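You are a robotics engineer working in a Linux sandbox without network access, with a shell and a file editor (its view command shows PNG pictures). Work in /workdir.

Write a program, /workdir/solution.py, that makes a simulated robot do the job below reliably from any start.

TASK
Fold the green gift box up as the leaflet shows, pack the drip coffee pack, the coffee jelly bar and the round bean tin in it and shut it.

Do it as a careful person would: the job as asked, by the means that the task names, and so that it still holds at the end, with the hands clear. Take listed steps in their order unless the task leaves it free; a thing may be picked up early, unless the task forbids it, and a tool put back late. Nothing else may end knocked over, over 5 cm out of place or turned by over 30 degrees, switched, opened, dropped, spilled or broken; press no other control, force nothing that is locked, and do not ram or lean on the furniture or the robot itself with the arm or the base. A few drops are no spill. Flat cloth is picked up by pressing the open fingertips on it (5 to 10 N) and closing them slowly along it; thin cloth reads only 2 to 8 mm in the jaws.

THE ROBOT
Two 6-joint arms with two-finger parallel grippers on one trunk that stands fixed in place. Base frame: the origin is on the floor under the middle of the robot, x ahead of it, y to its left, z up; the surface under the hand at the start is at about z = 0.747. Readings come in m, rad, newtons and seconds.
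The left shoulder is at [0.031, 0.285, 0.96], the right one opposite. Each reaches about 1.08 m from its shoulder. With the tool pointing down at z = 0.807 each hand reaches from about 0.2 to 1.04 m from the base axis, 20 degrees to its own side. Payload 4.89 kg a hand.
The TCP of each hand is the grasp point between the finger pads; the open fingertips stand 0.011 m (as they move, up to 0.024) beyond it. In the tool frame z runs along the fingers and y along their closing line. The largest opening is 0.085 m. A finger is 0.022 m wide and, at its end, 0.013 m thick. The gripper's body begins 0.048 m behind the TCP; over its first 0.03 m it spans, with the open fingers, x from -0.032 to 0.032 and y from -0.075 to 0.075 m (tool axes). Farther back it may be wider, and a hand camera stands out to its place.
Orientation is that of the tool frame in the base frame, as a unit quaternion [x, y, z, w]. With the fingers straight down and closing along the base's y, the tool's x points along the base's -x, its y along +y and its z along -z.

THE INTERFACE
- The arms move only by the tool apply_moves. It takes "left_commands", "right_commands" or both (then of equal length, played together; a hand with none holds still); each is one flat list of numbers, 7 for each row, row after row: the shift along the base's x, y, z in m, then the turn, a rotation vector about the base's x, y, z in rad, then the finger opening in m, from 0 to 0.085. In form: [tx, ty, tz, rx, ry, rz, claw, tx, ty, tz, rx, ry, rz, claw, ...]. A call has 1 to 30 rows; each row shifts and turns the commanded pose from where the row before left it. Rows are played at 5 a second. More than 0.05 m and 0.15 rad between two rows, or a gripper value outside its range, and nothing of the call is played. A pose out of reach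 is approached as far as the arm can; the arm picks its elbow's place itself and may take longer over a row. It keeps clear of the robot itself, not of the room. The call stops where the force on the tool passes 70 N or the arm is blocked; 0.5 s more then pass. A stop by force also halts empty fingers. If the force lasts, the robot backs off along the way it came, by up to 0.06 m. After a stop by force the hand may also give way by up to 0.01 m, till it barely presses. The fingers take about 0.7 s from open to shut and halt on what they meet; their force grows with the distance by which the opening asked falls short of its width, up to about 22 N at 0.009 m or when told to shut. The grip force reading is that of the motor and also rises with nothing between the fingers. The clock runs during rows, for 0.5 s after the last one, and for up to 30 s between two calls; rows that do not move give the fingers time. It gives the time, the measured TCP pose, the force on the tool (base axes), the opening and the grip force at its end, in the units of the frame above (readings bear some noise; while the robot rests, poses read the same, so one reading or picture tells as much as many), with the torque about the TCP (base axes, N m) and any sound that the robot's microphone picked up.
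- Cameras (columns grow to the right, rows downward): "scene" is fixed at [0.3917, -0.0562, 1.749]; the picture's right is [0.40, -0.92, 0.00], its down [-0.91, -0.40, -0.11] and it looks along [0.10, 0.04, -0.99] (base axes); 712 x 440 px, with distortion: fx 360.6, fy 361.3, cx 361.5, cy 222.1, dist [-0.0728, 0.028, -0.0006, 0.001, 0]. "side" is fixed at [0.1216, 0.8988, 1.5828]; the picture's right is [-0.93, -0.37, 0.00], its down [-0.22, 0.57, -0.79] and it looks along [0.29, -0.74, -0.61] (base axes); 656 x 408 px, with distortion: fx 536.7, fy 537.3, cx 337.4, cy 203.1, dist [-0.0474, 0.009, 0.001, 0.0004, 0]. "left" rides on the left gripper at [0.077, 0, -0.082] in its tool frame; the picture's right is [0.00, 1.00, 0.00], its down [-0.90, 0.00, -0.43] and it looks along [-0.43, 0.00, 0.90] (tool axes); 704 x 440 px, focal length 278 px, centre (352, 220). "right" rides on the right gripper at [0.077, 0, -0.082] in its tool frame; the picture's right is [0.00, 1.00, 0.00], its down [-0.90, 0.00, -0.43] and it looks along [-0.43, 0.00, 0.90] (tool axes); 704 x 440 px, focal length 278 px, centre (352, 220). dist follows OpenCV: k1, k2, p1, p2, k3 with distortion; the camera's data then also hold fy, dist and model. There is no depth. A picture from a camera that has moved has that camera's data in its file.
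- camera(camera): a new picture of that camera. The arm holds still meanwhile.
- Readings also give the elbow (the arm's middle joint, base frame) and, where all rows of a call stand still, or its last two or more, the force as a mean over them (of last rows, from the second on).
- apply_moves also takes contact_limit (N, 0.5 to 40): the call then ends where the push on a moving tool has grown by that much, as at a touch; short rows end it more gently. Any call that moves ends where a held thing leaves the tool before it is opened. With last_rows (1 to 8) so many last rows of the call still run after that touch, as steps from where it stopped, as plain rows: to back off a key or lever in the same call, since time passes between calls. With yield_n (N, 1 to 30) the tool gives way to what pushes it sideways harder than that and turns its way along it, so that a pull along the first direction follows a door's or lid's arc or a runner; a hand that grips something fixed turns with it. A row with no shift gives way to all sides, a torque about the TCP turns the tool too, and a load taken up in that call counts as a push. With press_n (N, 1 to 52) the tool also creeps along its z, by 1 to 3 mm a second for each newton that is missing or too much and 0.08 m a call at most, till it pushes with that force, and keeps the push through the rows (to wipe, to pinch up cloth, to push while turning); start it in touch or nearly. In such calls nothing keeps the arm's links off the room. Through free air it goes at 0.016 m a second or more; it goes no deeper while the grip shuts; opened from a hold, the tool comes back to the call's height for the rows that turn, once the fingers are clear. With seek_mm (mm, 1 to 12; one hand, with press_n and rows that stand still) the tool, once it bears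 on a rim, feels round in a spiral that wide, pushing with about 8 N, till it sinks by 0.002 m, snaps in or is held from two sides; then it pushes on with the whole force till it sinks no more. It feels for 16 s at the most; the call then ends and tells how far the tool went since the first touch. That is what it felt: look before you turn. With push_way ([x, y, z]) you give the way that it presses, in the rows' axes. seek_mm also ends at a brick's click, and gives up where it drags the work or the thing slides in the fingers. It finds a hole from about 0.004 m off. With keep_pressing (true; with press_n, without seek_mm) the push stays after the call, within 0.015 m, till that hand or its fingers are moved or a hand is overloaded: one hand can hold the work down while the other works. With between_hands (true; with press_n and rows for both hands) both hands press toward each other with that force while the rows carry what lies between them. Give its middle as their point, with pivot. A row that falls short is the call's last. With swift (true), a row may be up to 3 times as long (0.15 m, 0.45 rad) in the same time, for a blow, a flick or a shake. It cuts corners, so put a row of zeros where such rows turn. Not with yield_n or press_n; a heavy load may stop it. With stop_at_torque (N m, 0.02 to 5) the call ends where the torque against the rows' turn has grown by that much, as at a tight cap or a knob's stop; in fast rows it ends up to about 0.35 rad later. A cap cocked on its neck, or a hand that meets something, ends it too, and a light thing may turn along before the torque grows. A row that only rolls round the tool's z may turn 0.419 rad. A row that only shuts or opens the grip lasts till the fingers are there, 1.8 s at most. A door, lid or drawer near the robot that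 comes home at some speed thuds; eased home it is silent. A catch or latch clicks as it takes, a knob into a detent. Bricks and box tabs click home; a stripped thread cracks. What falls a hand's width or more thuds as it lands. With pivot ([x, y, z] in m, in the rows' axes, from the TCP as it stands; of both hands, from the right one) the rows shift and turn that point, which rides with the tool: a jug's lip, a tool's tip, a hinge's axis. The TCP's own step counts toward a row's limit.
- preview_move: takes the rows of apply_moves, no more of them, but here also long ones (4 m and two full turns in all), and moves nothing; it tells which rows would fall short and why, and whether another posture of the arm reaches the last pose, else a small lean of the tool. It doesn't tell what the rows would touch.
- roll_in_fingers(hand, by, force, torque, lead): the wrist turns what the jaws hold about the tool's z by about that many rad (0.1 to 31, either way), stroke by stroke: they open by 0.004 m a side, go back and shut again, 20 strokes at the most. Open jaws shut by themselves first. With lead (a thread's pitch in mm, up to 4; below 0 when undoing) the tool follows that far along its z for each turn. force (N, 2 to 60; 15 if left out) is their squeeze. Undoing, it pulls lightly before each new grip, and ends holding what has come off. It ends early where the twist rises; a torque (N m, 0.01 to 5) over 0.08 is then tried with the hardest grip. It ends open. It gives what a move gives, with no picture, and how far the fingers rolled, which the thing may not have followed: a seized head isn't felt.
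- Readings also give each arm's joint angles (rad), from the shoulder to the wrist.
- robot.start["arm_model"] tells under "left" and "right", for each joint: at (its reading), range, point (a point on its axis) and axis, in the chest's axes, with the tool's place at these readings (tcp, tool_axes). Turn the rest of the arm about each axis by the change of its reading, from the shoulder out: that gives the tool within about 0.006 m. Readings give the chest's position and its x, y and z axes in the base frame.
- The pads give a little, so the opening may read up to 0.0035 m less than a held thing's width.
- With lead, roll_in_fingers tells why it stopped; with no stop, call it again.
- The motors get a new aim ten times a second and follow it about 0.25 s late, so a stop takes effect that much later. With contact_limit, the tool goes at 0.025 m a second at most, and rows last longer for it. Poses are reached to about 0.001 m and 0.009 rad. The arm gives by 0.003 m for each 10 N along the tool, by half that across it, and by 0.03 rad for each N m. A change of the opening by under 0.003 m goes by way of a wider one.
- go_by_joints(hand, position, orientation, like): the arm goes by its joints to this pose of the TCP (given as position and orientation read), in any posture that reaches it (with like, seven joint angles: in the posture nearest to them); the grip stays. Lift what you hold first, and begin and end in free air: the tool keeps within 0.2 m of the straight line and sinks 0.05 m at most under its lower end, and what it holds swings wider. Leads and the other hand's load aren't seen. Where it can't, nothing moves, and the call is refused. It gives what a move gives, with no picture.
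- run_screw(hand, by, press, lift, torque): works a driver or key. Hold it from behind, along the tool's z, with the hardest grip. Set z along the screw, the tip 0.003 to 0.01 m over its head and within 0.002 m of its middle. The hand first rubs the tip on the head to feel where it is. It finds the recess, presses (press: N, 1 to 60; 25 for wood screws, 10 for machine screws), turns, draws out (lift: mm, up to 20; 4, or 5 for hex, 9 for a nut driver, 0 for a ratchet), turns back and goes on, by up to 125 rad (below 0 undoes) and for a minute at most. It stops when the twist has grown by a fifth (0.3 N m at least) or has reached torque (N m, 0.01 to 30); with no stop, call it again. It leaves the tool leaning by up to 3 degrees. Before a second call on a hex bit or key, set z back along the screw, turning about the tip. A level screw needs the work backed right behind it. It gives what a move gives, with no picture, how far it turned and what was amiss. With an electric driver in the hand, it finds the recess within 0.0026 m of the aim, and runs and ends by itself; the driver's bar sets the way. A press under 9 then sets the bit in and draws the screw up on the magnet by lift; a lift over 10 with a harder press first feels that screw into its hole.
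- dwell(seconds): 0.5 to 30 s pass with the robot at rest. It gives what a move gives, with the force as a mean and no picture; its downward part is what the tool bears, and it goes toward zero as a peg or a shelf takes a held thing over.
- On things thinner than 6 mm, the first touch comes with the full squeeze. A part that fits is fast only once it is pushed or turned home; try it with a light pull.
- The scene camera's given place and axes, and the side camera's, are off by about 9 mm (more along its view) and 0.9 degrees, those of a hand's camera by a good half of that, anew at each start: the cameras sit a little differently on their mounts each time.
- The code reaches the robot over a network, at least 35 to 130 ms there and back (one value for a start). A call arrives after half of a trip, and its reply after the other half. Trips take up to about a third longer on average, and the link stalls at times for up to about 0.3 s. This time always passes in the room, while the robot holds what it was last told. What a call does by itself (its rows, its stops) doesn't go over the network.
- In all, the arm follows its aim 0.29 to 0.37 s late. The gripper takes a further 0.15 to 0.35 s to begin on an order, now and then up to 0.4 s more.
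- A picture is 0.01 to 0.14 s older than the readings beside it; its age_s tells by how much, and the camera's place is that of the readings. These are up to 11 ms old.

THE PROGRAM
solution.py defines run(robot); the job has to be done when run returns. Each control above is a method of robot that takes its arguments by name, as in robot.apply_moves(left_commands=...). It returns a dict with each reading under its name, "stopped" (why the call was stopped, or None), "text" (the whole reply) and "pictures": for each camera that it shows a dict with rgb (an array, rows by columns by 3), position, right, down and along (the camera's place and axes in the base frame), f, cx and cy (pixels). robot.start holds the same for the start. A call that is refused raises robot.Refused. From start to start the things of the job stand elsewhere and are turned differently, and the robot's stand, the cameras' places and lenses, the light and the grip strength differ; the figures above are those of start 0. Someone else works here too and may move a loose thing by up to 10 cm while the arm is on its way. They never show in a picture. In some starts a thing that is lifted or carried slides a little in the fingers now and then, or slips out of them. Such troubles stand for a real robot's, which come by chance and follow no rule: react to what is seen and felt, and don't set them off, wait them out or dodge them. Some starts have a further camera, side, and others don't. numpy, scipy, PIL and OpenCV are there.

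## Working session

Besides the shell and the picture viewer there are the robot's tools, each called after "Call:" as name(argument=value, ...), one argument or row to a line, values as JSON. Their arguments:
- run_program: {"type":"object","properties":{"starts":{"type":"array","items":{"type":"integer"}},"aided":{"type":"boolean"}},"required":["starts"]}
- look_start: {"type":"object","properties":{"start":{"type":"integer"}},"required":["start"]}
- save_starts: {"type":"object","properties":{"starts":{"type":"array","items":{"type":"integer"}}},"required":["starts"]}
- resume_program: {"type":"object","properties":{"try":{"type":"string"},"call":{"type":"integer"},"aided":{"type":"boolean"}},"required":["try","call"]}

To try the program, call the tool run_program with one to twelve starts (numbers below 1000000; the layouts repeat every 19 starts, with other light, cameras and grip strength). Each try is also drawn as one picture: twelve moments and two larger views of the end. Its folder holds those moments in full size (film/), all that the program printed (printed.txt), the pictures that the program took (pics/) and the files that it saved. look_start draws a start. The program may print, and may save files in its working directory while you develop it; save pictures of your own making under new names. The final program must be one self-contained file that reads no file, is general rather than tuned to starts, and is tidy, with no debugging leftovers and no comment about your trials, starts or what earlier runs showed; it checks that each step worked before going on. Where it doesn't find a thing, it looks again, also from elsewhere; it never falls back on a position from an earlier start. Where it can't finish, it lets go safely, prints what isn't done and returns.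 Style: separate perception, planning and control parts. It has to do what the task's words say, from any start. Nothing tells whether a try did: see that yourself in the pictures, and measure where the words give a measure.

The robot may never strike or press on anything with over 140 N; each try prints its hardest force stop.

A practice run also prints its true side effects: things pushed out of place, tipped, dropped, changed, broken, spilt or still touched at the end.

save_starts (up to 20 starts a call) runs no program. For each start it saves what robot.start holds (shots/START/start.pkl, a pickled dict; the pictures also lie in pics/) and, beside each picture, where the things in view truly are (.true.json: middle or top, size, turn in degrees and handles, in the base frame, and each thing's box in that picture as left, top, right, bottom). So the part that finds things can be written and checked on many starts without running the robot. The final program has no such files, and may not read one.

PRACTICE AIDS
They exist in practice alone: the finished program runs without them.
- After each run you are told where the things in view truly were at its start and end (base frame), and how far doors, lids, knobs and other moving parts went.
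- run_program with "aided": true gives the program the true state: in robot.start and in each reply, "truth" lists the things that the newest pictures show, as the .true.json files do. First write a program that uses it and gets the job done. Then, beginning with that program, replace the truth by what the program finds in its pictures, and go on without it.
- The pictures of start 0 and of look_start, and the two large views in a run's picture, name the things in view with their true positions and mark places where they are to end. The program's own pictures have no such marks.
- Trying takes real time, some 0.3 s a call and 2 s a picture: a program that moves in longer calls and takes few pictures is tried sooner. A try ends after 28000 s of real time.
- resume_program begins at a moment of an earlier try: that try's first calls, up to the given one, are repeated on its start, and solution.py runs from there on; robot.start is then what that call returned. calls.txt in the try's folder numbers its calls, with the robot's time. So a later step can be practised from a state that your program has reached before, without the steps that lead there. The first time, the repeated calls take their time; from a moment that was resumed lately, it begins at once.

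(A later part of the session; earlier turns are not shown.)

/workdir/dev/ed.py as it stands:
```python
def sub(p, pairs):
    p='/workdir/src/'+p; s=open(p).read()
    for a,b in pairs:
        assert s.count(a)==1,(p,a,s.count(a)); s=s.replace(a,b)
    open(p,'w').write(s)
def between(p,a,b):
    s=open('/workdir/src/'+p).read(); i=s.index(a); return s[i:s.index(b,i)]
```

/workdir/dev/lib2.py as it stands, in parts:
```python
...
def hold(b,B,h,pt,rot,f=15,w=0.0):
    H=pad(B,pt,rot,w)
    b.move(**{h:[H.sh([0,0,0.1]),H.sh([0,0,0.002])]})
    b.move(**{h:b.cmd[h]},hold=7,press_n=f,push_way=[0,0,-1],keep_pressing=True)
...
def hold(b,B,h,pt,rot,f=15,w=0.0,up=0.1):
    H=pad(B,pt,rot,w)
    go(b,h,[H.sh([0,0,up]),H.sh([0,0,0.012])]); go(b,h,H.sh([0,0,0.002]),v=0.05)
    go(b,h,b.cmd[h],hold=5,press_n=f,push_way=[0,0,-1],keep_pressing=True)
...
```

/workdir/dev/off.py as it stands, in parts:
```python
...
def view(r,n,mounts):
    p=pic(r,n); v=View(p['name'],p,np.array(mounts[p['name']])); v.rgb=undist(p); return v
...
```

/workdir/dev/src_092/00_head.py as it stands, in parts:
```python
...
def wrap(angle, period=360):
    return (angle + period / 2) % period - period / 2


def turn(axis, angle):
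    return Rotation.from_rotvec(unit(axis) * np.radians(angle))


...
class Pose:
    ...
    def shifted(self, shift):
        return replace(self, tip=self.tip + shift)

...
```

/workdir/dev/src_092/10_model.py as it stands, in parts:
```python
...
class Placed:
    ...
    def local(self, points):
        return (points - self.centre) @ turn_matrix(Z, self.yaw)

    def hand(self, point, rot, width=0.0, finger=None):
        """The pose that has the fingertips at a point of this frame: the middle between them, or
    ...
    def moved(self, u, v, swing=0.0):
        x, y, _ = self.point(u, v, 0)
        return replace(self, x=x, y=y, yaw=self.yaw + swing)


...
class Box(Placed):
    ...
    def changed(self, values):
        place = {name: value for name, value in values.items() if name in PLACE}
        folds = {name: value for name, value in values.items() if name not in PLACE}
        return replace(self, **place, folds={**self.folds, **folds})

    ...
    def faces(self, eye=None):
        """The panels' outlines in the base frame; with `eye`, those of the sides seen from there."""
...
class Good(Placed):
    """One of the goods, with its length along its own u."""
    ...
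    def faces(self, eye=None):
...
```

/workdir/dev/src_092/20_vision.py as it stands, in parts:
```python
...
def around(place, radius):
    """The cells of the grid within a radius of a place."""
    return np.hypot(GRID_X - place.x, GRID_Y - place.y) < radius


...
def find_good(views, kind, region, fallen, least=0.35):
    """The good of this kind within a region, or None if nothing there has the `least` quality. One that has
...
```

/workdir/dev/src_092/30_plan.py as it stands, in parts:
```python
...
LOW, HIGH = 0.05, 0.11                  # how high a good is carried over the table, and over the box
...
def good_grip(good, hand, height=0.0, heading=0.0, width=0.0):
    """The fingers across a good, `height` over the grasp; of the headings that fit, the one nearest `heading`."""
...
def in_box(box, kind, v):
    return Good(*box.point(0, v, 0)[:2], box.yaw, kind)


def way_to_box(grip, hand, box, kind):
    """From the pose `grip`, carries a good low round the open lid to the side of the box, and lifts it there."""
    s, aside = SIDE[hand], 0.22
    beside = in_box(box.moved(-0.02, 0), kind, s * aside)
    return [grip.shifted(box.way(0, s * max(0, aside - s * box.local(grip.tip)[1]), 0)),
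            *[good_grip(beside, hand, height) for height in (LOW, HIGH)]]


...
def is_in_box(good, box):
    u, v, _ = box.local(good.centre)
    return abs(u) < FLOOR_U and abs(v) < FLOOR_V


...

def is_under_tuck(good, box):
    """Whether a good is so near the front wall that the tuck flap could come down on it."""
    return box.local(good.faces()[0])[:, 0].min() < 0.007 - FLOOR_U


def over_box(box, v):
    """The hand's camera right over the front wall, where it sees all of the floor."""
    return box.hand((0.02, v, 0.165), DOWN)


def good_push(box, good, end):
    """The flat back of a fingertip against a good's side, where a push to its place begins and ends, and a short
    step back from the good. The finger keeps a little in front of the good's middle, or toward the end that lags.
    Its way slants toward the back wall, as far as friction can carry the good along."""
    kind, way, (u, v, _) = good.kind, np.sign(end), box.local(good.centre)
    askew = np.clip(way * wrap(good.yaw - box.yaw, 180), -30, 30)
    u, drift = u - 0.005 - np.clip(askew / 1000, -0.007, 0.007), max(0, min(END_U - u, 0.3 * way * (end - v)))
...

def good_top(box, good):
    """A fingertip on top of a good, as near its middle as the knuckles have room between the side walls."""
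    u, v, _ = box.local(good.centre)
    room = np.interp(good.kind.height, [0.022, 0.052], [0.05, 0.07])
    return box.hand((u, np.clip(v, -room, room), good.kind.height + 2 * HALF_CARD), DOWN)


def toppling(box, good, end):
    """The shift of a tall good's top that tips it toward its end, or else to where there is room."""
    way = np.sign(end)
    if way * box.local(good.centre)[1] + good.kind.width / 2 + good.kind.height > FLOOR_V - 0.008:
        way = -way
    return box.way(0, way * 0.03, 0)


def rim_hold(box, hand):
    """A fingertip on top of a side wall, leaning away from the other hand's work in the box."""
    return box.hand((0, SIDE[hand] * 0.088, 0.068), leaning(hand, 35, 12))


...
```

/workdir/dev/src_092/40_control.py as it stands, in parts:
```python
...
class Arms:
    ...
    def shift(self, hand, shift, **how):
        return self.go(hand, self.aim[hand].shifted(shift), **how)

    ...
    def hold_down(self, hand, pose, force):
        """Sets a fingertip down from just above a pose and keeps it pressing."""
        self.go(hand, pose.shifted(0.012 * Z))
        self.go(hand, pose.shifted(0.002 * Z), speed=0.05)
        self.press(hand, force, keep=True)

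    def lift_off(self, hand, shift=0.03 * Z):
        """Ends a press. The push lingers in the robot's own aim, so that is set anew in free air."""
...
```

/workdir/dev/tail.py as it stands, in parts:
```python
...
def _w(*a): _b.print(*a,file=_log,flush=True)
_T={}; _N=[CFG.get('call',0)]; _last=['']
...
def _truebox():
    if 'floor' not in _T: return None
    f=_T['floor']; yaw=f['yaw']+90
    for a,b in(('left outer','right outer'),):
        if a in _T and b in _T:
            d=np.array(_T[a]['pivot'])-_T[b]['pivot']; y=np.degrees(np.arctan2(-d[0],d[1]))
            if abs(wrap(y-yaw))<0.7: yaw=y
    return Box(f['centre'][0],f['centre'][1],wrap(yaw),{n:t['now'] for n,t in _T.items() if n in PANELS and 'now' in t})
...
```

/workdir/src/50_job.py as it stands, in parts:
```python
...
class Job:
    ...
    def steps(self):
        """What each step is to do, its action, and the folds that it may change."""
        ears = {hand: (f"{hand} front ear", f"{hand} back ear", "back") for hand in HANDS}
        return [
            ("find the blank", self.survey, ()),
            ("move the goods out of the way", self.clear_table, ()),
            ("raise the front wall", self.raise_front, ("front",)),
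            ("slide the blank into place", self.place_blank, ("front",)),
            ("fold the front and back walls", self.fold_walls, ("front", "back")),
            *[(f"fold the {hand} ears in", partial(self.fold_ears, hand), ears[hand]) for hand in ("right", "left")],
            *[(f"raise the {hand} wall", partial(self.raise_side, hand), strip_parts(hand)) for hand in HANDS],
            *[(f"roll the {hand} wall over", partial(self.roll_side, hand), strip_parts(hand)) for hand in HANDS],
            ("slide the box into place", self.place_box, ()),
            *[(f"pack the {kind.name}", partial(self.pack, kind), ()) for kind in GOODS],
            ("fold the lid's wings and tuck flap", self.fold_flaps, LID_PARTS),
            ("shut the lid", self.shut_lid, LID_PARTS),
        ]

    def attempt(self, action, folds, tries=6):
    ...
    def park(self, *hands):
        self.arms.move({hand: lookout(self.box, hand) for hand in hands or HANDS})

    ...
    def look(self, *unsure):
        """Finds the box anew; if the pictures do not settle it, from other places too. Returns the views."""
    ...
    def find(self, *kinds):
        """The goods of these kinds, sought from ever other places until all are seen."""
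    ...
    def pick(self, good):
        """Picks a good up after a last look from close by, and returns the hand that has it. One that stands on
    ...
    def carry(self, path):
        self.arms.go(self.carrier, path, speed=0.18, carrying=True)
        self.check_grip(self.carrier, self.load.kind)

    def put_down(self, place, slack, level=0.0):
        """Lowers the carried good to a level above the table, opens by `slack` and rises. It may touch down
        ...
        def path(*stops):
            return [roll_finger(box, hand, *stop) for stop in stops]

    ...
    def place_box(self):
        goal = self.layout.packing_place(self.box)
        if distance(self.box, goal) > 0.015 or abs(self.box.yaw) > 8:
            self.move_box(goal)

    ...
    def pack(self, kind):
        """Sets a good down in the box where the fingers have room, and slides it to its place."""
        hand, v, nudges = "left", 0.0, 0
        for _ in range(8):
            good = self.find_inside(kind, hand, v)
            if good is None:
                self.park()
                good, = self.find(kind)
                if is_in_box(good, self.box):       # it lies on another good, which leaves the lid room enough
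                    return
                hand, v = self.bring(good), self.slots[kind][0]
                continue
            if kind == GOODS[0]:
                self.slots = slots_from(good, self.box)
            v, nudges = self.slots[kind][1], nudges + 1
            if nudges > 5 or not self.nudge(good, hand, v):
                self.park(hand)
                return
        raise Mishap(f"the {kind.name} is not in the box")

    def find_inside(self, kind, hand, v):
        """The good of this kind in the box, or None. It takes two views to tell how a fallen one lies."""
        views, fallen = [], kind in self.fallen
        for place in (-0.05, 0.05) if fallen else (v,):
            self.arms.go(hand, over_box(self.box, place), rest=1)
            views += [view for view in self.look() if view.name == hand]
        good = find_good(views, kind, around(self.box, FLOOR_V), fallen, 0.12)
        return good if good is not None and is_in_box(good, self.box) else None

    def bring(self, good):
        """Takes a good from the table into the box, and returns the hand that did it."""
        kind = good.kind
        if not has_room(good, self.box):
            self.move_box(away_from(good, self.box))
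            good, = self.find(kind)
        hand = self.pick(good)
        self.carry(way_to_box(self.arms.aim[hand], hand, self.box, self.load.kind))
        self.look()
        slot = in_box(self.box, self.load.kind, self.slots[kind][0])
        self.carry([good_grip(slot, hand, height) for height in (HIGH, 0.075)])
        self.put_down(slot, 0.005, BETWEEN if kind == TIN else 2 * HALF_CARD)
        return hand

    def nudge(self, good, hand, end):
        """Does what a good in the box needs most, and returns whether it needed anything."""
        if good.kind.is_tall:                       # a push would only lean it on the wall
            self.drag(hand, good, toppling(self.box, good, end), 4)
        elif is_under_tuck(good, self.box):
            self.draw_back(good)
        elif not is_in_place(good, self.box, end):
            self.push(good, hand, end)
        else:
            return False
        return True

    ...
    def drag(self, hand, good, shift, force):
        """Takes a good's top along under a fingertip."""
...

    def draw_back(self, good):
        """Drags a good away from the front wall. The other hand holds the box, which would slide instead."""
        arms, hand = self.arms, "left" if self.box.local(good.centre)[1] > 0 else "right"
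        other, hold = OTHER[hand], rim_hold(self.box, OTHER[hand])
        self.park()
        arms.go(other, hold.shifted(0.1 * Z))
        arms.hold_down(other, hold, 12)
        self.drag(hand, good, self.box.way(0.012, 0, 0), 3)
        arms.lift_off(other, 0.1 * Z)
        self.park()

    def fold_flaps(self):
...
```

Call:
resume_program(
  try="092_start358",
  call=88,
)

```text
start 358: the program ran to its end; ended at 106 s after 0 calls; force stops 0; side effects: gift is still touched; gift front is still touched; picture: runs/093_start358/film.png
truly, at the start (base frame, m): green gift box middle [0.596, 0.024, 0.748], turned -112.0 degrees; drip coffee pack middle [0.554, 0.315, 0.758], turned -90.0 degrees; green gift box inside top [0.6, 0.022, 0.749], turned -112.0 degrees; coffee jelly bar middle [0.682, 0.266, 0.758], turned -71.0 degrees; round bean tin middle [0.526, -0.252, 0.758], turned -167.0 degrees; green gift box right lid wing middle [0.72, -0.141, 0.748], turned to 0.0 degrees (shut 90.0, open 0.0); green gift box right back ear middle [0.634, -0.114, 0.748], turned to 0.0 degrees (shut 90.0, open 0.0); green gift box right inner wall middle [0.525, -0.154, 0.748], turned to 0.0 degrees (shut 90.0, open 0.0); green gift box lid middle [0.759, -0.042, 0.748], turned to -0.0 degrees (shut 90.0, open 0.0); green gift box right wall top middle [0.538, -0.122, 0.748], turned to 0.0 degrees (shut 90.0, open 0.0); green gift box left front ear middle [0.559, 0.161, 0.748], turned to -0.0 degrees (shut 90.0, open 0.0); green gift box tuck flap middle [0.836, -0.073, 0.748], turned to -0.0 degrees (shut 90.0, open 0.0); green gift box right outer wall middle [0.55, -0.09, 0.748], turned to -0.0 degrees (shut 90.0, open 0.0); green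 gift box back wall middle [0.678, -0.009, 0.748], turned to -0.0 degrees (shut 90.0, open 0.0); green gift box left wall top middle [0.655, 0.17, 0.748], turned to -0.0 degrees (shut 90.0, open 0.0); leaflet middle [0.909, -0.46, 0.88], turned -90.0 degrees
truly, at the end (base frame, m): green gift box middle [0.6, 0.023, 0.748], turned -112.0 degrees; drip coffee pack middle [0.555, 0.415, 0.758], turned 180.0 degrees; green gift box inside top [0.604, 0.021, 0.749], turned -112.0 degrees; coffee jelly bar middle [0.739, 0.322, 0.757], turned 0.0 degrees; round bean tin middle [0.528, -0.293, 0.758], turned -167.0 degrees; green gift box back wall middle [0.682, -0.01, 0.748], turned to 0.0 degrees (shut 90.0, open 0.0); green gift box front wall middle [0.521, 0.055, 0.758], turned to 19.1 degrees (shut 90.0, open 0.0); green gift box left front ear middle [0.564, 0.159, 0.758], turned to 0.0 degrees (shut 90.0, open 0.0); green gift box left back ear middle [0.723, 0.095, 0.748], turned to 0.0 degrees (shut 90.0, open 0.0); green gift box left outer wall middle [0.647, 0.137, 0.748], turned to 0.0 degrees (shut 90.0, open 0.0); green gift box lid middle [0.763, -0.043, 0.748], turned to -0.0 degrees (shut 90.0, open 0.0); green gift box left wall top middle [0.659, 0.169, 0.748], turned to -0.0 degrees (shut 90.0, open 0.0); green gift box right back ear middle [0.638, -0.115, 0.748], turned to 0.0 degrees (shut 90.0, open 0.0); green gift box right outer wall middle [0.554, -0.091, 0.748], turned to 0.2 degrees (shut 90.0, open 0.0); green gift box right front ear middle [0.479, -0.05, 0.758], turned to 0.0 degrees (shut 90.0, open 0.0); green gift box left lid wing middle [0.803, 0.055, 0.748], turned to 0.0 degrees (shut 90.0, open 0.0)
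truly, parts that move: green gift box right lid wing turns from 90 (shut) to 0 (open) degrees: 0 at the start, 0 to 0 on the way, 0 at the end; green gift box right back ear turns from 90 (shut) to 0 (open) degrees: 0 at the start, 0 to 0 on the way, 0 at the end; green gift box right inner wall turns from 90 (shut) to 0 (open) degrees: 0 at the start, 0 to 0 on the way, -0 at the end; green gift box lid turns from 90 (shut) to 0 (open) degrees: -0 at the start, -0 to -0 on the way, -0 at the end; green gift box right wall top turns from 90 (shut) to 0 (open) degrees: 0 at the start, 0 to 0 on the way, -0 at the end; green gift box left front ear turns from 90 (shut) to 0 (open) degrees: -0 at the start, -0 to -0 on the way, 0 at the end; green gift box tuck flap turns from 90 (shut) to 0 (open) degrees: -0 at the start, -0 to -0 on the way, -0 at the end; green gift box right outer wall turns from 90 (shut) to 0 (open) degrees: -0 at the start, -0 to 0.2 on the way, 0.2 at the end
t: 105.7
left_position: [0.4954, 0.1015, 0.7918]
left_orientation: [0.19, 0.982, 0.0, -0.007]
left_force: [-9.4, 4.2, 1.5]
left_moment: [0.09, 0.25, 0.04]
left_width: 0.0
left_grasp_force: 22.1
left_joint angles: [0.38, 0.447, 0.0, 2.026, 2.459, 1.569, -0.002]
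left_elbow: [0.2281, 0.3466, 1.3446]
right_position: [0.6439, 0.0281, 0.7735]
right_orientation: [0.0, 0.962, 0.251, -0.107]
right_force: [2.9, -3.4, 13.4]
right_still pressing with: 13
right_moment: [-0.01, -0.15, 0.01]
right_width: 0.0
right_grasp_force: 25.7
right_joint angles: [0.293, 0.824, 0.0, 1.48, 2.238, 1.021, 0.274]
right_elbow: [0.3577, -0.3222, 1.2466]
left joints allow a turn about the tool's z of: [2.967, -2.967]
chest position: [-0.0004, 0.0001, 0.9599]
chest axes: [[1.0, 0.0, 0.0005], [0.0, 1.0, 0.0], [-0.0005, 0.0, 1.0]]
```

```bash
cd /workdir && cp dev/final_092.py solution.py; sed -n 1,24p src/30_plan.py; cat dev/e8.py; grep -n "def \|^[A-Z]* *=" dev/model.py | head -30
```

```text
# ======================================================================================
# Planning: where things go, and the poses of the hands for each fold
# ======================================================================================

WIDE = 0.085
ARM_ROOT = vec(0.06, 0.42, 0.96)        # the left arm's first axis at shoulder height
ARM_REACH, WRIST = 0.90, 0.266          # from there to the wrist, and from the wrist to the fingertips
FINGERS = np.array([(x, side * y, -z) for x in (-0.011, 0.011) for side in (-1, 1)
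                    for y, z in ((0.0065, 0), (0.013, 0.008), (0.013, 0.04))])
UPRIGHT = 89.0                          # the back wall while the lid is worked
AJAR = 34.0                             # the lid while the tuck flap is folded: the wings are just inside the walls
FOLDED = 65.0                           # a flap that is folded further than this cannot be outside its wall


def leaning(hand, out=0.0, back=0.0, roll=0.0):
    """Fingers down, with the hand leaning to its own side and to -u. A roll of 90 has the camera outside."""
    return turn(V, -back) * turn(U, -SIDE[hand] * out) * turn(Z, -SIDE[hand] * roll) * DOWN


def standoff(rot, normal):
    """How far the shut fingertips stay from a panel's middle plane when they touch it on the side `normal`."""
    return float((rot.apply(FINGERS) @ -normal).max()) + HALF_CARD


arms=job.arms
def show(tag,K):
    b=_truebox(); t=_T[K.name]; g=Good(*t['centre'][:2],b.yaw+wrap(t['yaw']-b.yaw,180),K); l=b.local(g.centre)
    _w('TRIAL',tag,K.name,f'u {l[0]*1e3:.0f} v {l[1]*1e3:.0f} yaw {g.yaw-b.yaw:.0f} front {b.local(g.faces()[0])[:,0].min()*1e3:.1f}'); return b,g
def put(K,u,v,yaw,job=job):
    job.park(); h=job.pick(job.find(K)[0]); job.carry(way_to_box(job.arms.aim[h],h,job.box,K)); job.look()
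    s=in_box(job.box,K,v).moved(u,0,yaw); job.carry([good_grip(s,h,z) for z in (HIGH,0.075)]); job.put_down(s,0.005,BETWEEN if K==TIN else 0.0015); job.park()
job.place_box()
put(DRIP,-0.009,-0.016,0); job.pack(DRIP); show('packed',DRIP); _w('SLOTS',job.slots.values())
put(JELLY,-0.006,0.024,CFG.get('yaw',14)); job.pack(JELLY); show('packed',JELLY)
put(TIN,-0.024,0.009,0); job.pack(TIN); show('packed',TIN); show('end',DRIP); show('end',JELLY)
for what,action,folds in job.steps()[15:]:
    _w('==',what); job.attempt(action,folds)
_w('!! END')
4:def mir(p,su=1,sv=1): return [(u*su,v*sv) for u,v in p]
5:def sym(p): return p+mir(p,1,-1)[::-1]
6:EAR=[(.058,.0885),(.058,.135),(.061,.1385),(.103,.1385),(.1185,.113),(.1185,.0885)]
7:WING=[(.1225,.0825),(.125,.096),(.134,.110),(.148,.122),(.166,.134),(.206,.134),(.227,.0825)]
8:PAN={'floor':(None,None,None,sym([(-.056,.0905),(.056,.0905)])),
19:def frames(ang):
26:def _samples(poly,st=.003):
31:SAMP={n:_samples(p[3]) for n,p in PAN.items()}
32:def hand_boxes(w):
41:def clear(p,ang,thr=.004,skip=()):
55:def minclear(p,ang,skip=()):
62:def ori(s,out,fwd,roll): return Rv(V,-fwd)*Rv(U,-s*out)*Rv(Z,-s*roll)*D
```

```bash
cd /workdir && python3 - <<'E'
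import sys; sys.path.insert(0,'dev')
from ed import sub,between
sub('30_plan.py',[
(between('30_plan.py','def is_under_tuck','def over_box'),'''def way_off_walls(good, box):
    """The shift, if any, that a good needs so that neither the tuck flap nor a wing can come down on it."""
    u, v, _ = box.local(good.faces()[0]).T
    at_front, at_left, at_right = u.min() < 0.007 - FLOOR_U, v.max() > WING_V - 0.002, v.min() < 0.002 - WING_V
    return box.way(0.012 * at_front, 0.008 * at_right - 0.008 * at_left, 0)


'''),
(between('30_plan.py','def good_top','def toppling'),'''def good_top(box, good):
    """A fingertip on top of a good. Near a side wall the hand leans inward, which gives its knuckles room."""
    u, v, _ = box.local(good.centre)
    room, reach = np.interp(good.kind.height, [0.022, 0.052], [0.05, 0.07]), 0.014
    v = np.clip(v, -room - reach, room + reach)
    lean = 20 * (v - np.clip(v, -room, room)) / reach
    return box.hand((u, v, good.kind.height + 2 * HALF_CARD), turn(U, lean) * DOWN)


'''),
])
sub('50_job.py',[
('''            ("fold the lid's wings''','''            ("make room for the lid's flaps", self.clear_walls, ()),
            ("fold the lid's wings'''),
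('''            good = self.find_inside(kind, hand, v)
            if good is None:
''','''            good = self.find_inside(hand, v, kind).get(kind)
            if good is None:
'''),
(between('50_job.py','    def find_inside','    def bring'),'''    def find_inside(self, hand, v, *kinds):
        """Kind -> good, for those that are seen in the box. It takes two views to tell how a fallen one lies."""
        views = []
        for place in (-0.05, 0.05) if self.fallen.intersection(kinds) else (v,):
            self.arms.go(hand, over_box(self.box, place), rest=1)
            views += [view for view in self.look() if view.name == hand]
        goods = {kind: find_good(views, kind, around(self.box, FLOOR_V), kind in self.fallen, 0.12) for kind in kinds}
        return {kind: good for kind, good in goods.items() if good is not None and is_in_box(good, self.box)}

'''),
('''        elif is_under_tuck(good, self.box):
            self.draw_back(good)
''','''        elif way_off_walls(good, self.box).any():
            self.draw_off_walls(good)
'''),
('''    def draw_back(self, good):
        """Drags a good away from the front wall. The other''','''    def draw_off_walls(self, good):
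        """Drags a good away from the walls. The other'''),
('''        self.drag(hand, good, self.box.way(0.012, 0, 0), 3)
        arms.lift_off(other, 0.1 * Z)
        self.park()
''','''        self.drag(hand, good, way_off_walls(good, self.box), 3)
        arms.lift_off(other, 0.1 * Z)
        self.park()

    def clear_walls(self):
        """Looks at all goods once more, since one that came later may have pushed another against a wall."""
        for _ in range(6):
            goods = self.find_inside("left", 0.0, *GOODS).values()
            in_the_way = [good for good in goods if way_off_walls(good, self.box).any()]
            if not in_the_way:
                break
            self.draw_off_walls(in_the_way[0])
        self.park()
'''),
])
E
cat > dev/e12.py <<'E'
# packs, shoves goods against the side walls, then lets clear_walls and the lid steps run
arms=job.arms
def show(tag,job=job):
    job.eyes.views('scene'); b=_truebox(); s=f'TRIAL {tag} box({b.x*1e3:.0f},{b.y*1e3:.0f},{b.yaw:.0f})'; out={}
    for K in GOODS:
        t=_T[K.name]; g=Good(*t['centre'][:2],b.yaw+wrap(t['yaw']-b.yaw,180),K); l=b.local(g.centre); out[K]=g
        s+=f" {K.name.split()[-2][:3]}(u{l[0]*1e3:.0f} v{l[1]*1e3:.0f} y{g.yaw-b.yaw:.0f} e{abs(b.local(g.faces()[0])[:,1]).max()*1e3:.1f})"
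    _w(s); return b,out
def shove(K,sh,job=job,show=show,arms=arms):
    b,gs=show('before'); g=gs[K]; job.box=b.changed(job.box.folds); hand='left' if b.local(g.centre)[1]>0 else 'right'; other=OTHER[hand]; hold=rim_hold(b,other)
    job.park(); arms.go(other,hold.shifted(0.1*Z)); arms.hold_down(other,hold,12)
    job.drag(hand,g.moved(0,0) if K!=JELLY else replace(g,y=g.y+0.003),b.way(*sh),3); arms.lift_off(other,0.1*Z); job.park(); show('shoved')
for what,action,folds in job.steps()[11:15]:
    _w('==',what); job.attempt(action,folds)
for trial in CFG['trials']:
    for k,sh in trial: shove(GOODS[k],sh)
    job.attempt(job.clear_walls,()); show('cleared')
for what,action,folds in job.steps()[16:]:
    _w('==',what); job.attempt(action,folds)
_w('!! END')
E
ls runs/086*/state11.pkl; : > log.txt
dev/build.sh "exp='e12',trials=[[(0,(0,0.010,0)),(2,(0,0.012,0))],[(1,(0,-0.012,0))],[(1,(-0.012,-0.012,0)),(0,(-0.012,0.010,0))]]" 086_start333 11
```

```text
runs/086_start328/state11.pkl
runs/086_start333/state11.pkl
runs/086_start334/state11.pkl
resume 086_start333 call 319
```

Call:
resume_program(
  try="086_start333",
  call=319,
  aided=true,
)

```text
start 333: the program ran to its end; ended at 996 s after 338 calls; force stops 0; side effects: none; picture: runs/094_start333/film.png
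truly, at the start (base frame, m): green gift box middle [0.677, -0.052, 0.748], turned -98.0 degrees; drip coffee pack middle [0.665, 0.262, 0.758], turned 97.0 degrees; green gift box inside top [0.681, -0.052, 0.749], turned -98.0 degrees; coffee jelly bar middle [0.722, 0.346, 0.757], turned -180.0 degrees; round bean tin middle [0.62, -0.37, 0.758], turned -73.0 degrees; green gift box right front ear middle [0.575, -0.151, 0.748], turned to -0.0 degrees (shut 90.0, open 0.0); green gift box right outer wall middle [0.659, -0.173, 0.748], turned to -0.0 degrees (shut 90.0, open 0.0); green gift box right wall top middle [0.654, -0.207, 0.748], turned to 0.0 degrees (shut 90.0, open 0.0); green gift box front wall middle [0.59, -0.039, 0.748], turned to 0.0 degrees (shut 90.0, open 0.0); green gift box right inner wall middle [0.649, -0.241, 0.748], turned to 0.0 degrees (shut 90.0, open 0.0); green gift box right back ear middle [0.746, -0.176, 0.748], turned to 0.0 degrees (shut 90.0, open 0.0); green gift box left inner wall middle [0.705, 0.137, 0.748], turned to 0.0 degrees (shut 90.0, open 0.0); green gift box left front ear middle [0.608, 0.073, 0.748], turned to -0.0 degrees (shut 90.0, open 0.0); green gift box left wall top middle [0.7, 0.104, 0.748], turned to 0.0 degrees (shut 90.0, open 0.0); green gift box back wall middle [0.764, -0.065, 0.748], turned to -0.0 degrees (shut 90.0, open 0.0); green gift box left outer wall middle [0.695, 0.07, 0.748], turned to -0.0 degrees (shut 90.0, open 0.0)
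truly, at the end (base frame, m): green gift box middle [0.648, 0.052, 0.748], turned -91.0 degrees; drip coffee pack middle [0.648, 0.1, 0.76], turned 180.0 degrees; green gift box inside top [0.652, 0.052, 0.749], turned -91.0 degrees; coffee jelly bar middle [0.647, -0.01, 0.759], turned 175.0 degrees; round bean tin middle [0.647, 0.044, 0.76], turned -79.0 degrees; green gift box right wall top middle [0.646, -0.037, 0.812], turned to 88.8 degrees (shut 90.0, open 0.0); green gift box left wall top middle [0.65, 0.141, 0.812], turned to 88.3 degrees (shut 90.0, open 0.0); green gift box right lid wing middle [0.648, -0.031, 0.788], turned to 89.0 degrees (shut 90.0, open 0.0); green gift box left lid wing middle [0.651, 0.135, 0.788], turned to 89.0 degrees (shut 90.0, open 0.0); green gift box right outer wall middle [0.646, -0.039, 0.78], turned to 89.6 degrees (shut 90.0, open 0.0); green gift box left outer wall middle [0.65, 0.143, 0.78], turned to 89.6 degrees (shut 90.0, open 0.0); green gift box right inner wall middle [0.646, -0.034, 0.781], turned to 90.6 degrees (shut 90.0, open 0.0); green gift box left inner wall middle [0.65, 0.138, 0.781], turned to 91.1 degrees (shut 90.0, open 0.0); green gift box right back ear middle [0.678, -0.037, 0.779], turned to 89.5 degrees (shut 90.0, open 0.0); green gift box left front ear middle [0.618, 0.141, 0.779], turned to 89.5 degrees (shut 90.0, open 0.0); green gift box right front ear middle [0.614, -0.036, 0.779], turned to 89.5 degrees (shut 90.0, open 0.0)
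truly, parts that move: green gift box right front ear turns from 90 (shut) to 0 (open) degrees: -0 at the start, -0 to 138 on the way, 89.5 at the end; green gift box right outer wall turns from 90 (shut) to 0 (open) degrees: -0 at the start, -0 to 92.2 on the way, 89.6 at the end; green gift box right wall top turns from 90 (shut) to 0 (open) degrees: 0 at the start, -0.1 to 102.9 on the way, 88.8 at the end; green gift box front wall turns from 90 (shut) to 0 (open) degrees: 0 at the start, -26 to 136 on the way, 89 at the end; green gift box right inner wall turns from 90 (shut) to 0 (open) degrees: 0 at the start, 0 to 106.1 on the way, 90.6 at the end; green gift box right back ear turns from 90 (shut) to 0 (open) degrees: 0 at the start, 0 to 139.8 on the way, 89.5 at the end; green gift box left inner wall turns from 90 (shut) to 0 (open) degrees: 0 at the start, 0 to 106 on the way, 91.1 at the end; green gift box left front ear turns from 90 (shut) to 0 (open) degrees: -0 at the start, -0 to 132.9 on the way, 89.5 at the end
```

```bash
cd /workdir && grep -E "^(TRIAL|==|!!|ABOVE)|>>|GOOD" runs/094_start333/log.txt | cut -c1-200 | tail -70; grep -E "drag:" runs/094_start333/log.txt | cut -c1-140 | tail -32
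```

```text
== slide the box into place
== pack the drip coffee pack
GOOD 323 coffee none
GOOD 327 coffee (823,296,1) q0.91 e(8.8,1.2,1)
GOOD 329 coffee (818,296,-1) q0.95 e(3.8,0.6,-1)
GOOD 331 coffee (818,296,-1) q0.89 e(3.5,1.0,-1)
GOOD 348 coffee (653,70,2) q0.87 e(2.2,0.4,0)
GOOD 356 coffee (655,108,5) q0.53 e(0.3,1.1,3)
== pack the coffee jelly bar
GOOD 361 jelly none
GOOD 365 jelly (723,418,2) q0.86 e(2.1,-0.9,2)
GOOD 367 jelly (723,419,0) q0.95 e(2.0,0.0,0)
GOOD 369 jelly (723,420,0) q0.91 e(2.0,0.5,0)
GOOD 386 jelly (654,35,3) q0.80 e(2.0,0.3,0)
GOOD 394 jelly (656,-3,-10) q0.68 e(2.6,-1.0,-0)
GOOD 412 jelly (662,-2,-10) q0.86 e(3.1,-1.4,-1)
GOOD 430 jelly (662,0,-9) q0.74 e(3.2,-1.0,0)
GOOD 438 jelly (660,-7,-1) q0.60 e(2.5,-1.0,0)
== pack the round bean tin
GOOD 443 bean none
GOOD 447 bean (620,-370,0) q0.58 e(0.0,0.0,0)
GOOD 449 bean (621,-370,4) q0.62 e(1.0,0.1,0)
GOOD 451 bean (621,-370,2) q0.70 e(1.0,-0.3,0)
GOOD 468 bean (657,44,4) q0.59 e(1.0,-0.6,0)
TRIAL before box(655,55,3) cof(u2 v49 y-1 e75.3) jel(u0 v-61 y-4 e79.8) bea(u1 v-10 y-77 e36.8)
TRIAL shoved box(655,68,2) cof(u3 v50 y-0 e76.1) jel(u2 v-61 y-4 e80.4) bea(u1 v-8 y-77 e34.9)
TRIAL before box(655,68,2) cof(u3 v50 y-0 e76.1) jel(u2 v-61 y-4 e80.4) bea(u1 v-8 y-77 e34.9)
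TRIAL shoved box(655,68,2) cof(u3 v57 y1 e83.5) jel(u2 v-61 y-4 e80.4) bea(u1 v3 y-77 e29.8)
GOOD 505 coffee (657,125,4) q0.79 e(1.2,-0.1,1)
GOOD 505 jelly (663,7,0) q0.69 e(4.0,-0.1,2)
GOOD 505 bean (658,71,2) q0.65 e(2.3,0.4,0)
GOOD 523 coffee (657,124,4) q0.69 e(1.3,0.8,1)
GOOD 523 jelly (660,9,-2) q0.61 e(1.0,-1.0,0)
GOOD 523 bean (659,70,4) q0.71 e(2.5,0.9,0)
GOOD 541 coffee (658,120,2) q0.67 e(1.0,1.3,-1)
GOOD 541 jelly (661,12,-1) q0.64 e(2.1,-0.2,1)
GOOD 541 bean (658,66,-2) q0.69 e(1.5,-0.1,0)
TRIAL cleared box(656,72,2) cof(u3 v47 y1 e73.5) jel(u1 v-60 y-4 e79.3) bea(u-0 v-6 y-80 e33.1)
TRIAL before box(656,72,2) cof(u3 v47 y1 e73.5) jel(u1 v-60 y-4 e79.3) bea(u-0 v-6 y-80 e33.1)
TRIAL shoved box(656,58,2) cof(u3 v47 y1 e73.8) jel(u1 v-61 y-4 e80.1) bea(u-0 v-7 y-80 e34.1)
GOOD 563 coffee (659,105,3) q0.61 e(2.3,-0.3,0)
GOOD 563 jelly (662,-3,-2) q0.65 e(2.6,-0.0,0)
GOOD 563 bean (659,51,14) q0.69 e(2.9,-0.3,0)
TRIAL cleared box(656,58,2) cof(u3 v47 y1 e73.8) jel(u1 v-61 y-4 e80.1) bea(u-0 v-7 y-80 e34.1)
TRIAL before box(656,58,2) cof(u3 v47 y1 e73.8) jel(u1 v-61 y-4 e80.1) bea(u-0 v-7 y-80 e34.1)
TRIAL shoved box(650,43,-1) cof(u3 v47 y1 e73.8) jel(u1 v-61 y-4 e80.1) bea(u0 v-6 y-80 e33.1)
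TRIAL before box(650,43,-1) cof(u3 v47 y1 e73.8) jel(u1 v-61 y-4 e80.1) bea(u0 v-6 y-80 e33.1)
TRIAL shoved box(646,49,2) cof(u0 v49 y0 e75.3) jel(u1 v-61 y-4 e79.8) bea(u-0 v-7 y-80 e34.0)
GOOD 601 coffee (647,99,1) q0.45 e(1.8,1.1,-1)
GOOD 601 jelly (651,-13,-1) q0.40 e(1.5,-1.1,1)
GOOD 601 bean (649,42,-6) q0.68 e(2.6,0.3,0)
TRIAL cleared box(646,49,2) cof(u0 v49 y0 e75.3) jel(u1 v-61 y-4 e79.8) bea(u-0 v-7 y-80 e34.0)
== fold the lid's wings and tuck flap
== shut the lid
ABOVE 0.0 {'lw': 89.0, 'rw': 89.0, 'tu': 88.1, 'ba': 89.0, 'lid': 91.3}
!! END
  496 730s drag:1669 R[0,0,0]w0.0 
  497 731s drag:1669 R[0,0,0]w0.0 
  511 750s drag:1665<draw_off_walls:1678 L[0,0,-1]w0.0 
  512 751s drag:1666<draw_off_walls:1678 L[0,0,0]w0.0 
  513 753s drag:1667<draw_off_walls:1678 L[0,1,5]w0.0 
  514 755s drag:1668<draw_off_walls:1678 L[0,1,3]w0.0 cof=(656,123,13,-177,0) bea=(656,69,13,-76,0)
  515 756s drag:1669<draw_off_walls:1678 L[0,-1,0]w0.0 
  516 757s drag:1669<draw_off_walls:1678 L[1,1,0]w0.0 
  529 777s drag:1665<draw_off_walls:1678 L[0,0,0]w0.0 
  530 779s drag:1666<draw_off_walls:1678 L[0,0,0]w0.0 
  531 781s drag:1667<draw_off_walls:1678 L[1,1,4]w0.0 
  532 782s drag:1668<draw_off_walls:1678 L[0,2,2]w0.0 cof=(657,119,13,-177,0) bea=(656,66,13,-78,0)
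  533 784s drag:1669<draw_off_walls:1678 L[0,0,0]w0.0 
  534 785s drag:1669<draw_off_walls:1678 L[0,0,0]w0.0 
  550 806s drag:1665 R[0,0,0]w0.0 
  551 808s drag:1666 R[1,1,-1]w0.0 
  552 810s drag:1667 R[0,2,3]w0.0 
  553 812s drag:1668 R[0,0,0]w0.0 y=58 cof=(657,105,13,-177,0) jel=(659,-3,12,178,0) bea=(656,51,13,-78,0)
  554 814s drag:1669 R[-1,0,-1]w0.0 
  555 814s drag:1669 R[0,2,-1]w0.0 
  572 834s drag:1665 R[0,0,0]w0.0 
  573 835s drag:1666 R[0,0,1]w0.0 
  574 838s drag:1667 R[1,0,3]w0.0 
  575 840s drag:1668 R[-1,-1,5]w0.0 x=650 y=46 yaw=-1 cof=(654,93,13,180,0) jel=(650,-15,12,175,0) bea=(650,39,13,-81,0)
  576 841s drag:1669 R[0,0,1]w0.0 y=43 cof=(654,90,13,180,0) jel=(650,-18,12,175,0) bea=(650,37,13,-81,0)
  577 842s drag:1669 R[1,-1,-1]w0.0 
  588 856s drag:1665 L[0,-1,1]w0.1 
  589 858s drag:1666 L[1,0,0]w0.1 
  590 860s drag:1667 L[1,0,2]w0.1 
  591 862s drag:1668 L[1,-4,3]w0.1 x=647 y=49 yaw=2 cof=(645,97,13,-178,0) jel=(649,-12,12,178,0) bea=(647,42,13,-79,0)
  592 863s drag:1669 L[-1,0,0]w0.1 
  593 864s drag:1669 L[0,0,0]w0.1 
```

```bash
cd /workdir && awk '$1>=394 && $1<=440 || $1>=472 && $1<=560' runs/094_start333/log.txt | grep -E "^ +[0-9]" | cut -c1-150 | sed 's/draw_off_walls/dow/g'
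```

```text
  395 590s park:1215<dow:1675 L[0,0,0]w85.0 R[0,-1,0]w84.8 
  396 591s dow:1676<nudge:1648 L[0,0,1]w0.0 
  397 592s dow:1677<nudge:1648 L[0,-1,0]w0.0 
  398 593s dow:1677<nudge:1648 L[-1,1,2]w0.0 
  399 595s dow:1677<nudge:1648 L[-2,0,12]w0.0 
  400 598s drag:1665<dow:1678 R[1,0,0]w0.0 
  401 600s drag:1666<dow:1678 R[0,0,0]w0.0 y=55 cof=(655,104,13,-178,0) jel=(653,-5,12,171,0)
  402 602s drag:1667<dow:1678 R[0,-1,4]w0.0 
  403 604s drag:1668<dow:1678 R[-1,0,3]w0.0 jel=(659,-1,12,171,1)
  404 605s drag:1669<dow:1678 R[0,0,1]w0.0 
  405 606s drag:1669<dow:1678 R[0,0,0]w0.0 
  406 607s dow:1679<nudge:1648 L[0,-1,1]w0.0 
  407 608s dow:1679<nudge:1648 L[0,0,0]w0.0 
  408 610s park:1215<dow:1680 L[0,-1,-1]w85.2 R[0,0,1]w85.4 
  409 613s find_inside:1624<pack:1604 L[0,0,0]w0.0 
  413 618s park:1215<dow:1675 L[-1,0,1]w85.1 R[0,0,0]w85.4 
  414 620s dow:1676<nudge:1648 L[0,0,0]w0.1 
  415 621s dow:1677<nudge:1648 L[0,0,0]w0.1 
  416 622s dow:1677<nudge:1648 L[-2,1,1]w0.1 
  417 624s dow:1677<nudge:1648 L[-1,2,12]w0.1 
  418 628s drag:1665<dow:1678 R[0,1,0]w0.0 
  419 629s drag:1666<dow:1678 R[-1,0,1]w0.0 
  420 631s drag:1667<dow:1678 R[0,-2,2]w0.0 
  421 633s drag:1668<dow:1678 R[1,0,0]w0.0 jel=(659,1,12,171,0)
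  422 634s drag:1669<dow:1678 R[-1,-1,0]w0.0 
  423 635s drag:1669<dow:1678 R[1,-1,1]w0.0 
  424 636s dow:1679<nudge:1648 L[0,0,0]w0.1 
  425 637s dow:1679<nudge:1648 L[0,0,0]w0.1 
  426 639s park:1215<dow:1680 L[0,0,0]w85.2 R[0,0,-1]w85.2 
  427 642s find_inside:1624<pack:1604 L[0,0,0]w0.0 
  431 645s push:1657<nudge:1650 L[1,0,0]w0.0 
  432 647s push:1658<nudge:1650 L[0,0,0]w0.0 
  433 649s push:1659<nudge:1650 L[0,0,0]w0.0 jel=(658,-6,12,179,0)
  434 650s push:1660<nudge:1650 L[0,0,0]w0.0 
  435 652s find_inside:1624<pack:1604 L[0,0,0]w0.0 
  439 656s park:1215<pack:1616 L[0,-1,0]w84.9 
  440 658s find_inside:1624<pack:1604 L[0,0,0]w0.1 
  472 692s  R[0,0,0]w0.2 
  473 693s  R[0,0,1]w0.2 
  474 694s  R[0,0,0]w0.2 
  475 696s  R[-3,0,13]w0.2 
  476 699s drag:1665 L[0,0,0]w0.2 
  477 701s drag:1666 L[0,0,0]w0.2 
  478 703s drag:1667 L[0,0,5]w0.2 
  479 705s drag:1668 L[1,-1,2]w0.2 y=63 cof=(656,114,13,-178,0) jel=(659,2,12,179,0) bea=(656,53,13,-74,0)
  480 706s drag:1669 L[0,0,0]w0.2 y=68 cof=(656,118,13,-178,0) jel=(659,7,12,178,0) bea=(656,60,13,-75,0)
  481 707s drag:1669 L[1,0,0]w0.2 
  482 708s  R[0,1,0]w0.2 
  483 709s  R[1,0,1]w0.2 
  484 712s park:1215 L[1,1,0]w85.0 R[0,0,0]w85.1 
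  487 713s park:1215 L[1,0,-1]w85.0 R[0,0,0]w85.1 
  488 716s  L[-1,0,0]w0.0 
  489 717s  L[0,0,0]w0.0 
  490 718s  L[0,1,-1]w0.0 
  491 720s  L[-4,1,11]w0.0 
  492 724s drag:1665 R[0,0,0]w0.0 
  493 725s drag:1666 R[0,0,0]w0.0 
  494 727s drag:1667 R[0,-1,4]w0.0 
  495 729s drag:1668 R[-1,-1,3]w0.0 cof=(655,125,13,-177,0) bea=(656,71,13,-75,0)
  496 730s drag:1669 R[0,0,0]w0.0 
  497 731s drag:1669 R[0,0,0]w0.0 
  498 732s  L[0,0,1]w0.0 
  499 733s  L[1,0,1]w0.0 
  500 736s park:1215 L[1,0,0]w85.5 R[0,0,0]w85.3 
  502 738s find_inside:1624<clear_walls:1685 L[0,-1,1]w0.0 
  506 741s park:1215<dow:1675 L[0,0,-1]w85.3 R[0,1,0]w85.3 
  507 743s dow:1676<clear_walls:1689 R[-2,0,0]w0.0 
  508 744s dow:1677<clear_walls:1689 R[-1,-1,1]w0.0 
  509 745s dow:1677<clear_walls:1689 R[1,-1,0]w0.0 
  510 747s dow:1677<clear_walls:1689 R[-1,-3,10]w0.0 y=70 cof=(656,127,13,-177,0) jel=(659,10,12,178,0) bea=(656,73,13,-75,0)
  511 750s drag:1665<dow:1678 L[0,0,-1]w0.0 
  512 751s drag:1666<dow:1678 L[0,0,0]w0.0 
  513 753s drag:1667<dow:1678 L[0,1,5]w0.0 
  514 755s drag:1668<dow:1678 L[0,1,3]w0.0 cof=(656,123,13,-177,0) bea=(656,69,13,-76,0)
  515 756s drag:1669<dow:1678 L[0,-1,0]w0.0 
  516 757s drag:1669<dow:1678 L[1,1,0]w0.0 
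  517 758s dow:1679<clear_walls:1689 R[0,0,0]w0.0 
  518 759s dow:1679<clear_walls:1689 R[0,-1,0]w0.0 
  519 761s park:1215<dow:1680 L[1,0,-1]w85.2 R[1,1,-1]w85.0 
  520 763s find_inside:1624<clear_walls:1685 L[0,0,-1]w0.1 
  524 768s park:1215<dow:1675 L[1,1,0]w85.5 R[-1,0,-1]w85.0 
  525 770s dow:1676<clear_walls:1689 R[0,-1,0]w0.0 
  526 771s dow:1677<clear_walls:1689 R[0,1,0]w0.0 
  527 772s dow:1677<clear_walls:1689 R[0,-1,0]w0.0 
  528 774s dow:1677<clear_walls:1689 R[-1,-3,11]w0.0 x=656 y=72 cof=(656,125,13,-177,0) jel=(659,12,12,178,0) bea=(656,71,13,-76,0)
  529 777s drag:1665<dow:1678 L[0,0,0]w0.0 
  530 779s drag:1666<dow:1678 L[0,0,0]w0.0 
  531 781s drag:1667<dow:1678 L[1,1,4]w0.0 
  532 782s drag:1668<dow:1678 L[0,2,2]w0.0 cof=(657,119,13,-177,0) bea=(656,66,13,-78,0)
  533 784s drag:1669<dow:1678 L[0,0,0]w0.0 
  534 785s drag:1669<dow:1678 L[0,0,0]w0.0 
  535 787s dow:1679<clear_walls:1689 R[-1,1,-1]w0.0 
  536 788s dow:1679<clear_walls:1689 R[0,0,0]w0.0 
  537 790s park:1215<dow:1680 L[0,0,-1]w85.4 R[0,1,-1]w85.4 
  538 792s find_inside:1624<clear_walls:1685 L[1,0,0]w0.0 
  542 796s park:1215<clear_walls:1690 L[0,0,0]w85.3 R[0,-1,-1]w85.4 
  545 798s park:1215 L[0,0,-1]w85.3 R[1,-1,0]w85.4 
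  546 800s  L[-1,0,0]w0.1 
  547 801s  L[0,0,1]w0.1 
  548 802s  L[0,0,-1]w0.1 
  549 804s  L[-1,0,12]w0.1 
  550 806s drag:1665 R[0,0,0]w0.0 
  551 808s drag:1666 R[1,1,-1]w0.0 
  552 810s drag:1667 R[0,2,3]w0.0 
  553 812s drag:1668 R[0,0,0]w0.0 y=58 cof=(657,105,13,-177,0) jel=(659,-3,12,178,0) bea=(656,51,13,-78,0)
  554 814s drag:1669 R[-1,0,-1]w0.0 
  555 814s drag:1669 R[0,2,-1]w0.0 
  556 816s  L[1,0,0]w0.1 
  557 817s  L[0,0,0]w0.1 
  558 818s park:1215 L[0,0,0]w85.4 R[-1,0,0]w85.3 
  560 821s find_inside:1624<clear_walls:1685 L[1,1,0]w0.2 
```

```bash
cd /workdir && python3 - <<'E'
import sys; sys.path.insert(0,'dev')
from ed import sub,between
sub('30_plan.py',[
(between('30_plan.py','def way_off_walls','def over_box'),'''def is_under_tuck(good, box):
    """Whether a good is so near the front wall that the tuck flap could come down on it."""
    return box.local(good.faces()[0])[:, 0].min() < 0.007 - FLOOR_U


def is_under_wing(good, box):
    """Whether a good is so near a side wall that a wing could come down on it."""
    return np.abs(box.local(good.faces()[0])[:, 1]).max() > WING_V - 0.002


def way_off_walls(good, box):
    inward = -np.sign(box.local(good.centre)[1])
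    return box.way(0.012 * is_under_tuck(good, box), 0.01 * inward * is_under_wing(good, box), 0)


'''),
])
sub('50_job.py',[
('''        elif way_off_walls(good, self.box).any():
''','''        elif is_under_tuck(good, self.box):
'''),
('''if way_off_walls(good, self.box).any()]''','''if is_under_tuck(good, self.box) or is_under_wing(good, self.box)]'''),
])
E
cat > dev/e13.py <<'E'
# jelly flush against a side wall (and the front corner), then clear_walls
arms=job.arms
def show(tag,job=job,K=JELLY):
    job.eyes.views('scene'); b=_truebox(); t=_T[K.name]; g=Good(*t['centre'][:2],b.yaw+wrap(t['yaw']-b.yaw,180),K); l=b.local(g.centre); c=b.local(g.faces()[0])
    _w(f'TRIAL {tag} box({b.x*1e3:.0f},{b.y*1e3:.0f},{b.yaw:.0f}) u{l[0]*1e3:.0f} v{l[1]*1e3:.0f} y{g.yaw-b.yaw:.0f} e{abs(c[:,1]).max()*1e3:.1f} f{c[:,0].min()*1e3:.1f}'); return b,g
job.place_box(); job.park(); K=JELLY; h=job.pick(job.find(K)[0]); job.carry(way_to_box(arms.aim[h],h,job.box,K)); job.look()
s=in_box(job.box,K,-0.022).moved(CFG['u'],0); job.carry([good_grip(s,h,z) for z in (HIGH,0.075)]); job.put_down(s,0.005,0.0015); arms.go(h,over_box(job.box,0))
for end in CFG['ends']:
    for _ in range(2):
        b,g=show('before'); job.box=b.changed(job.box.folds); l=b.local(g.centre)
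        a=b.hand((l[0],l[1]+0.035,0.013),DOWN); z=b.hand((l[0],end+0.016+0.0113,0.013),DOWN)
        arms.go(h,[a.shifted(0.1*Z),a.shifted(0.02*Z)]); arms.go(h,[a,z,z,z.shifted(b.way(0,0.004,0))],speed=0.04); arms.shift(h,0.15*Z)
    job.park(); show('shoved'); job.attempt(job.clear_walls,()); show('cleared')
_w('!! END')
E
: > log.txt; dev/build.sh "exp='e13',u=-0.007,ends=[-0.070,-0.070]" 086_start333 11
```

```text
resume 086_start333 call 319
```

Call:
resume_program(
  try="086_start333",
  call=319,
  aided=true,
)

```text
start 333: the program ran to its end; ended at 749 s after 176 calls; force stops 0; side effects: none; picture: runs/095_start333/film.png
truly, at the start (base frame, m): green gift box middle [0.677, -0.052, 0.748], turned -98.0 degrees; drip coffee pack middle [0.665, 0.262, 0.758], turned 97.0 degrees; green gift box inside top [0.681, -0.052, 0.749], turned -98.0 degrees; coffee jelly bar middle [0.722, 0.346, 0.757], turned -180.0 degrees; round bean tin middle [0.62, -0.37, 0.758], turned -73.0 degrees; green gift box right front ear middle [0.575, -0.151, 0.748], turned to -0.0 degrees (shut 90.0, open 0.0); green gift box right outer wall middle [0.659, -0.173, 0.748], turned to -0.0 degrees (shut 90.0, open 0.0); green gift box right wall top middle [0.654, -0.207, 0.748], turned to 0.0 degrees (shut 90.0, open 0.0); green gift box front wall middle [0.59, -0.039, 0.748], turned to 0.0 degrees (shut 90.0, open 0.0); green gift box right inner wall middle [0.649, -0.241, 0.748], turned to 0.0 degrees (shut 90.0, open 0.0); green gift box right back ear middle [0.746, -0.176, 0.748], turned to 0.0 degrees (shut 90.0, open 0.0); green gift box left inner wall middle [0.705, 0.137, 0.748], turned to 0.0 degrees (shut 90.0, open 0.0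); green gift box left front ear middle [0.608, 0.073, 0.748], turned to -0.0 degrees (shut 90.0, open 0.0); green gift box left wall top middle [0.7, 0.104, 0.748], turned to 0.0 degrees (shut 90.0, open 0.0); green gift box back wall middle [0.764, -0.065, 0.748], turned to -0.0 degrees (shut 90.0, open 0.0); green gift box left outer wall middle [0.695, 0.07, 0.748], turned to -0.0 degrees (shut 90.0, open 0.0)
truly, at the end (base frame, m): green gift box middle [0.655, 0.048, 0.748], turned -87.0 degrees; drip coffee pack middle [0.814, 0.295, 0.758], turned 180.0 degrees; green gift box inside top [0.659, 0.048, 0.749], turned -87.0 degrees; coffee jelly bar middle [0.658, -0.015, 0.759], turned -177.0 degrees; round bean tin middle [0.62, -0.37, 0.758], turned -73.0 degrees; green gift box left lid wing middle [0.715, 0.158, 0.868], turned to 0.3 degrees (shut 90.0, open 0.0); green gift box right lid wing middle [0.726, -0.055, 0.868], turned to -0.8 degrees (shut 90.0, open 0.0); green gift box tuck flap middle [0.727, 0.052, 0.95], turned to 0.2 degrees (shut 90.0, open 0.0); green gift box left wall top middle [0.65, 0.137, 0.812], turned to 88.3 degrees (shut 90.0, open 0.0); green gift box right wall top middle [0.659, -0.041, 0.812], turned to 88.8 degrees (shut 90.0, open 0.0); green gift box right outer wall middle [0.659, -0.043, 0.78], turned to 89.6 degrees (shut 90.0, open 0.0); green gift box left outer wall middle [0.65, 0.139, 0.78], turned to 89.6 degrees (shut 90.0, open 0.0); green gift box left back ear middle [0.684, 0.138, 0.78], turned to 89.5 degrees (shut 90.0, open 0.0); green gift box right inner wall middle [0.659, -0.038, 0.781], turned to 90.6 degrees (shut 90.0, open 0.0); green gift box left inner wall middle [0.651, 0.134, 0.781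], turned to 91.0 degrees (shut 90.0, open 0.0); green gift box right front ear middle [0.628, -0.042, 0.779], turned to 89.5 degrees (shut 90.0, open 0.0)
truly, parts that move: green gift box right front ear turns from 90 (shut) to 0 (open) degrees: -0 at the start, -0 to 89.5 on the way, 89.5 at the end; green gift box right outer wall turns from 90 (shut) to 0 (open) degrees: -0 at the start, -0 to 89.6 on the way, 89.6 at the end; green gift box right wall top turns from 90 (shut) to 0 (open) degrees: 0 at the start, 0 to 89 on the way, 88.8 at the end; green gift box front wall turns from 90 (shut) to 0 (open) degrees: 0 at the start, 0 to 89.2 on the way, 89.1 at the end; green gift box right inner wall turns from 90 (shut) to 0 (open) degrees: 0 at the start, 0 to 90.7 on the way, 90.6 at the end; green gift box right back ear turns from 90 (shut) to 0 (open) degrees: 0 at the start, 0 to 89.5 on the way, 89.5 at the end; green gift box left inner wall turns from 90 (shut) to 0 (open) degrees: 0 at the start, 0 to 91.1 on the way, 91 at the end; green gift box left front ear turns from 90 (shut) to 0 (open) degrees: -0 at the start, -0 to 89.7 on the way, 89.5 at the end
```

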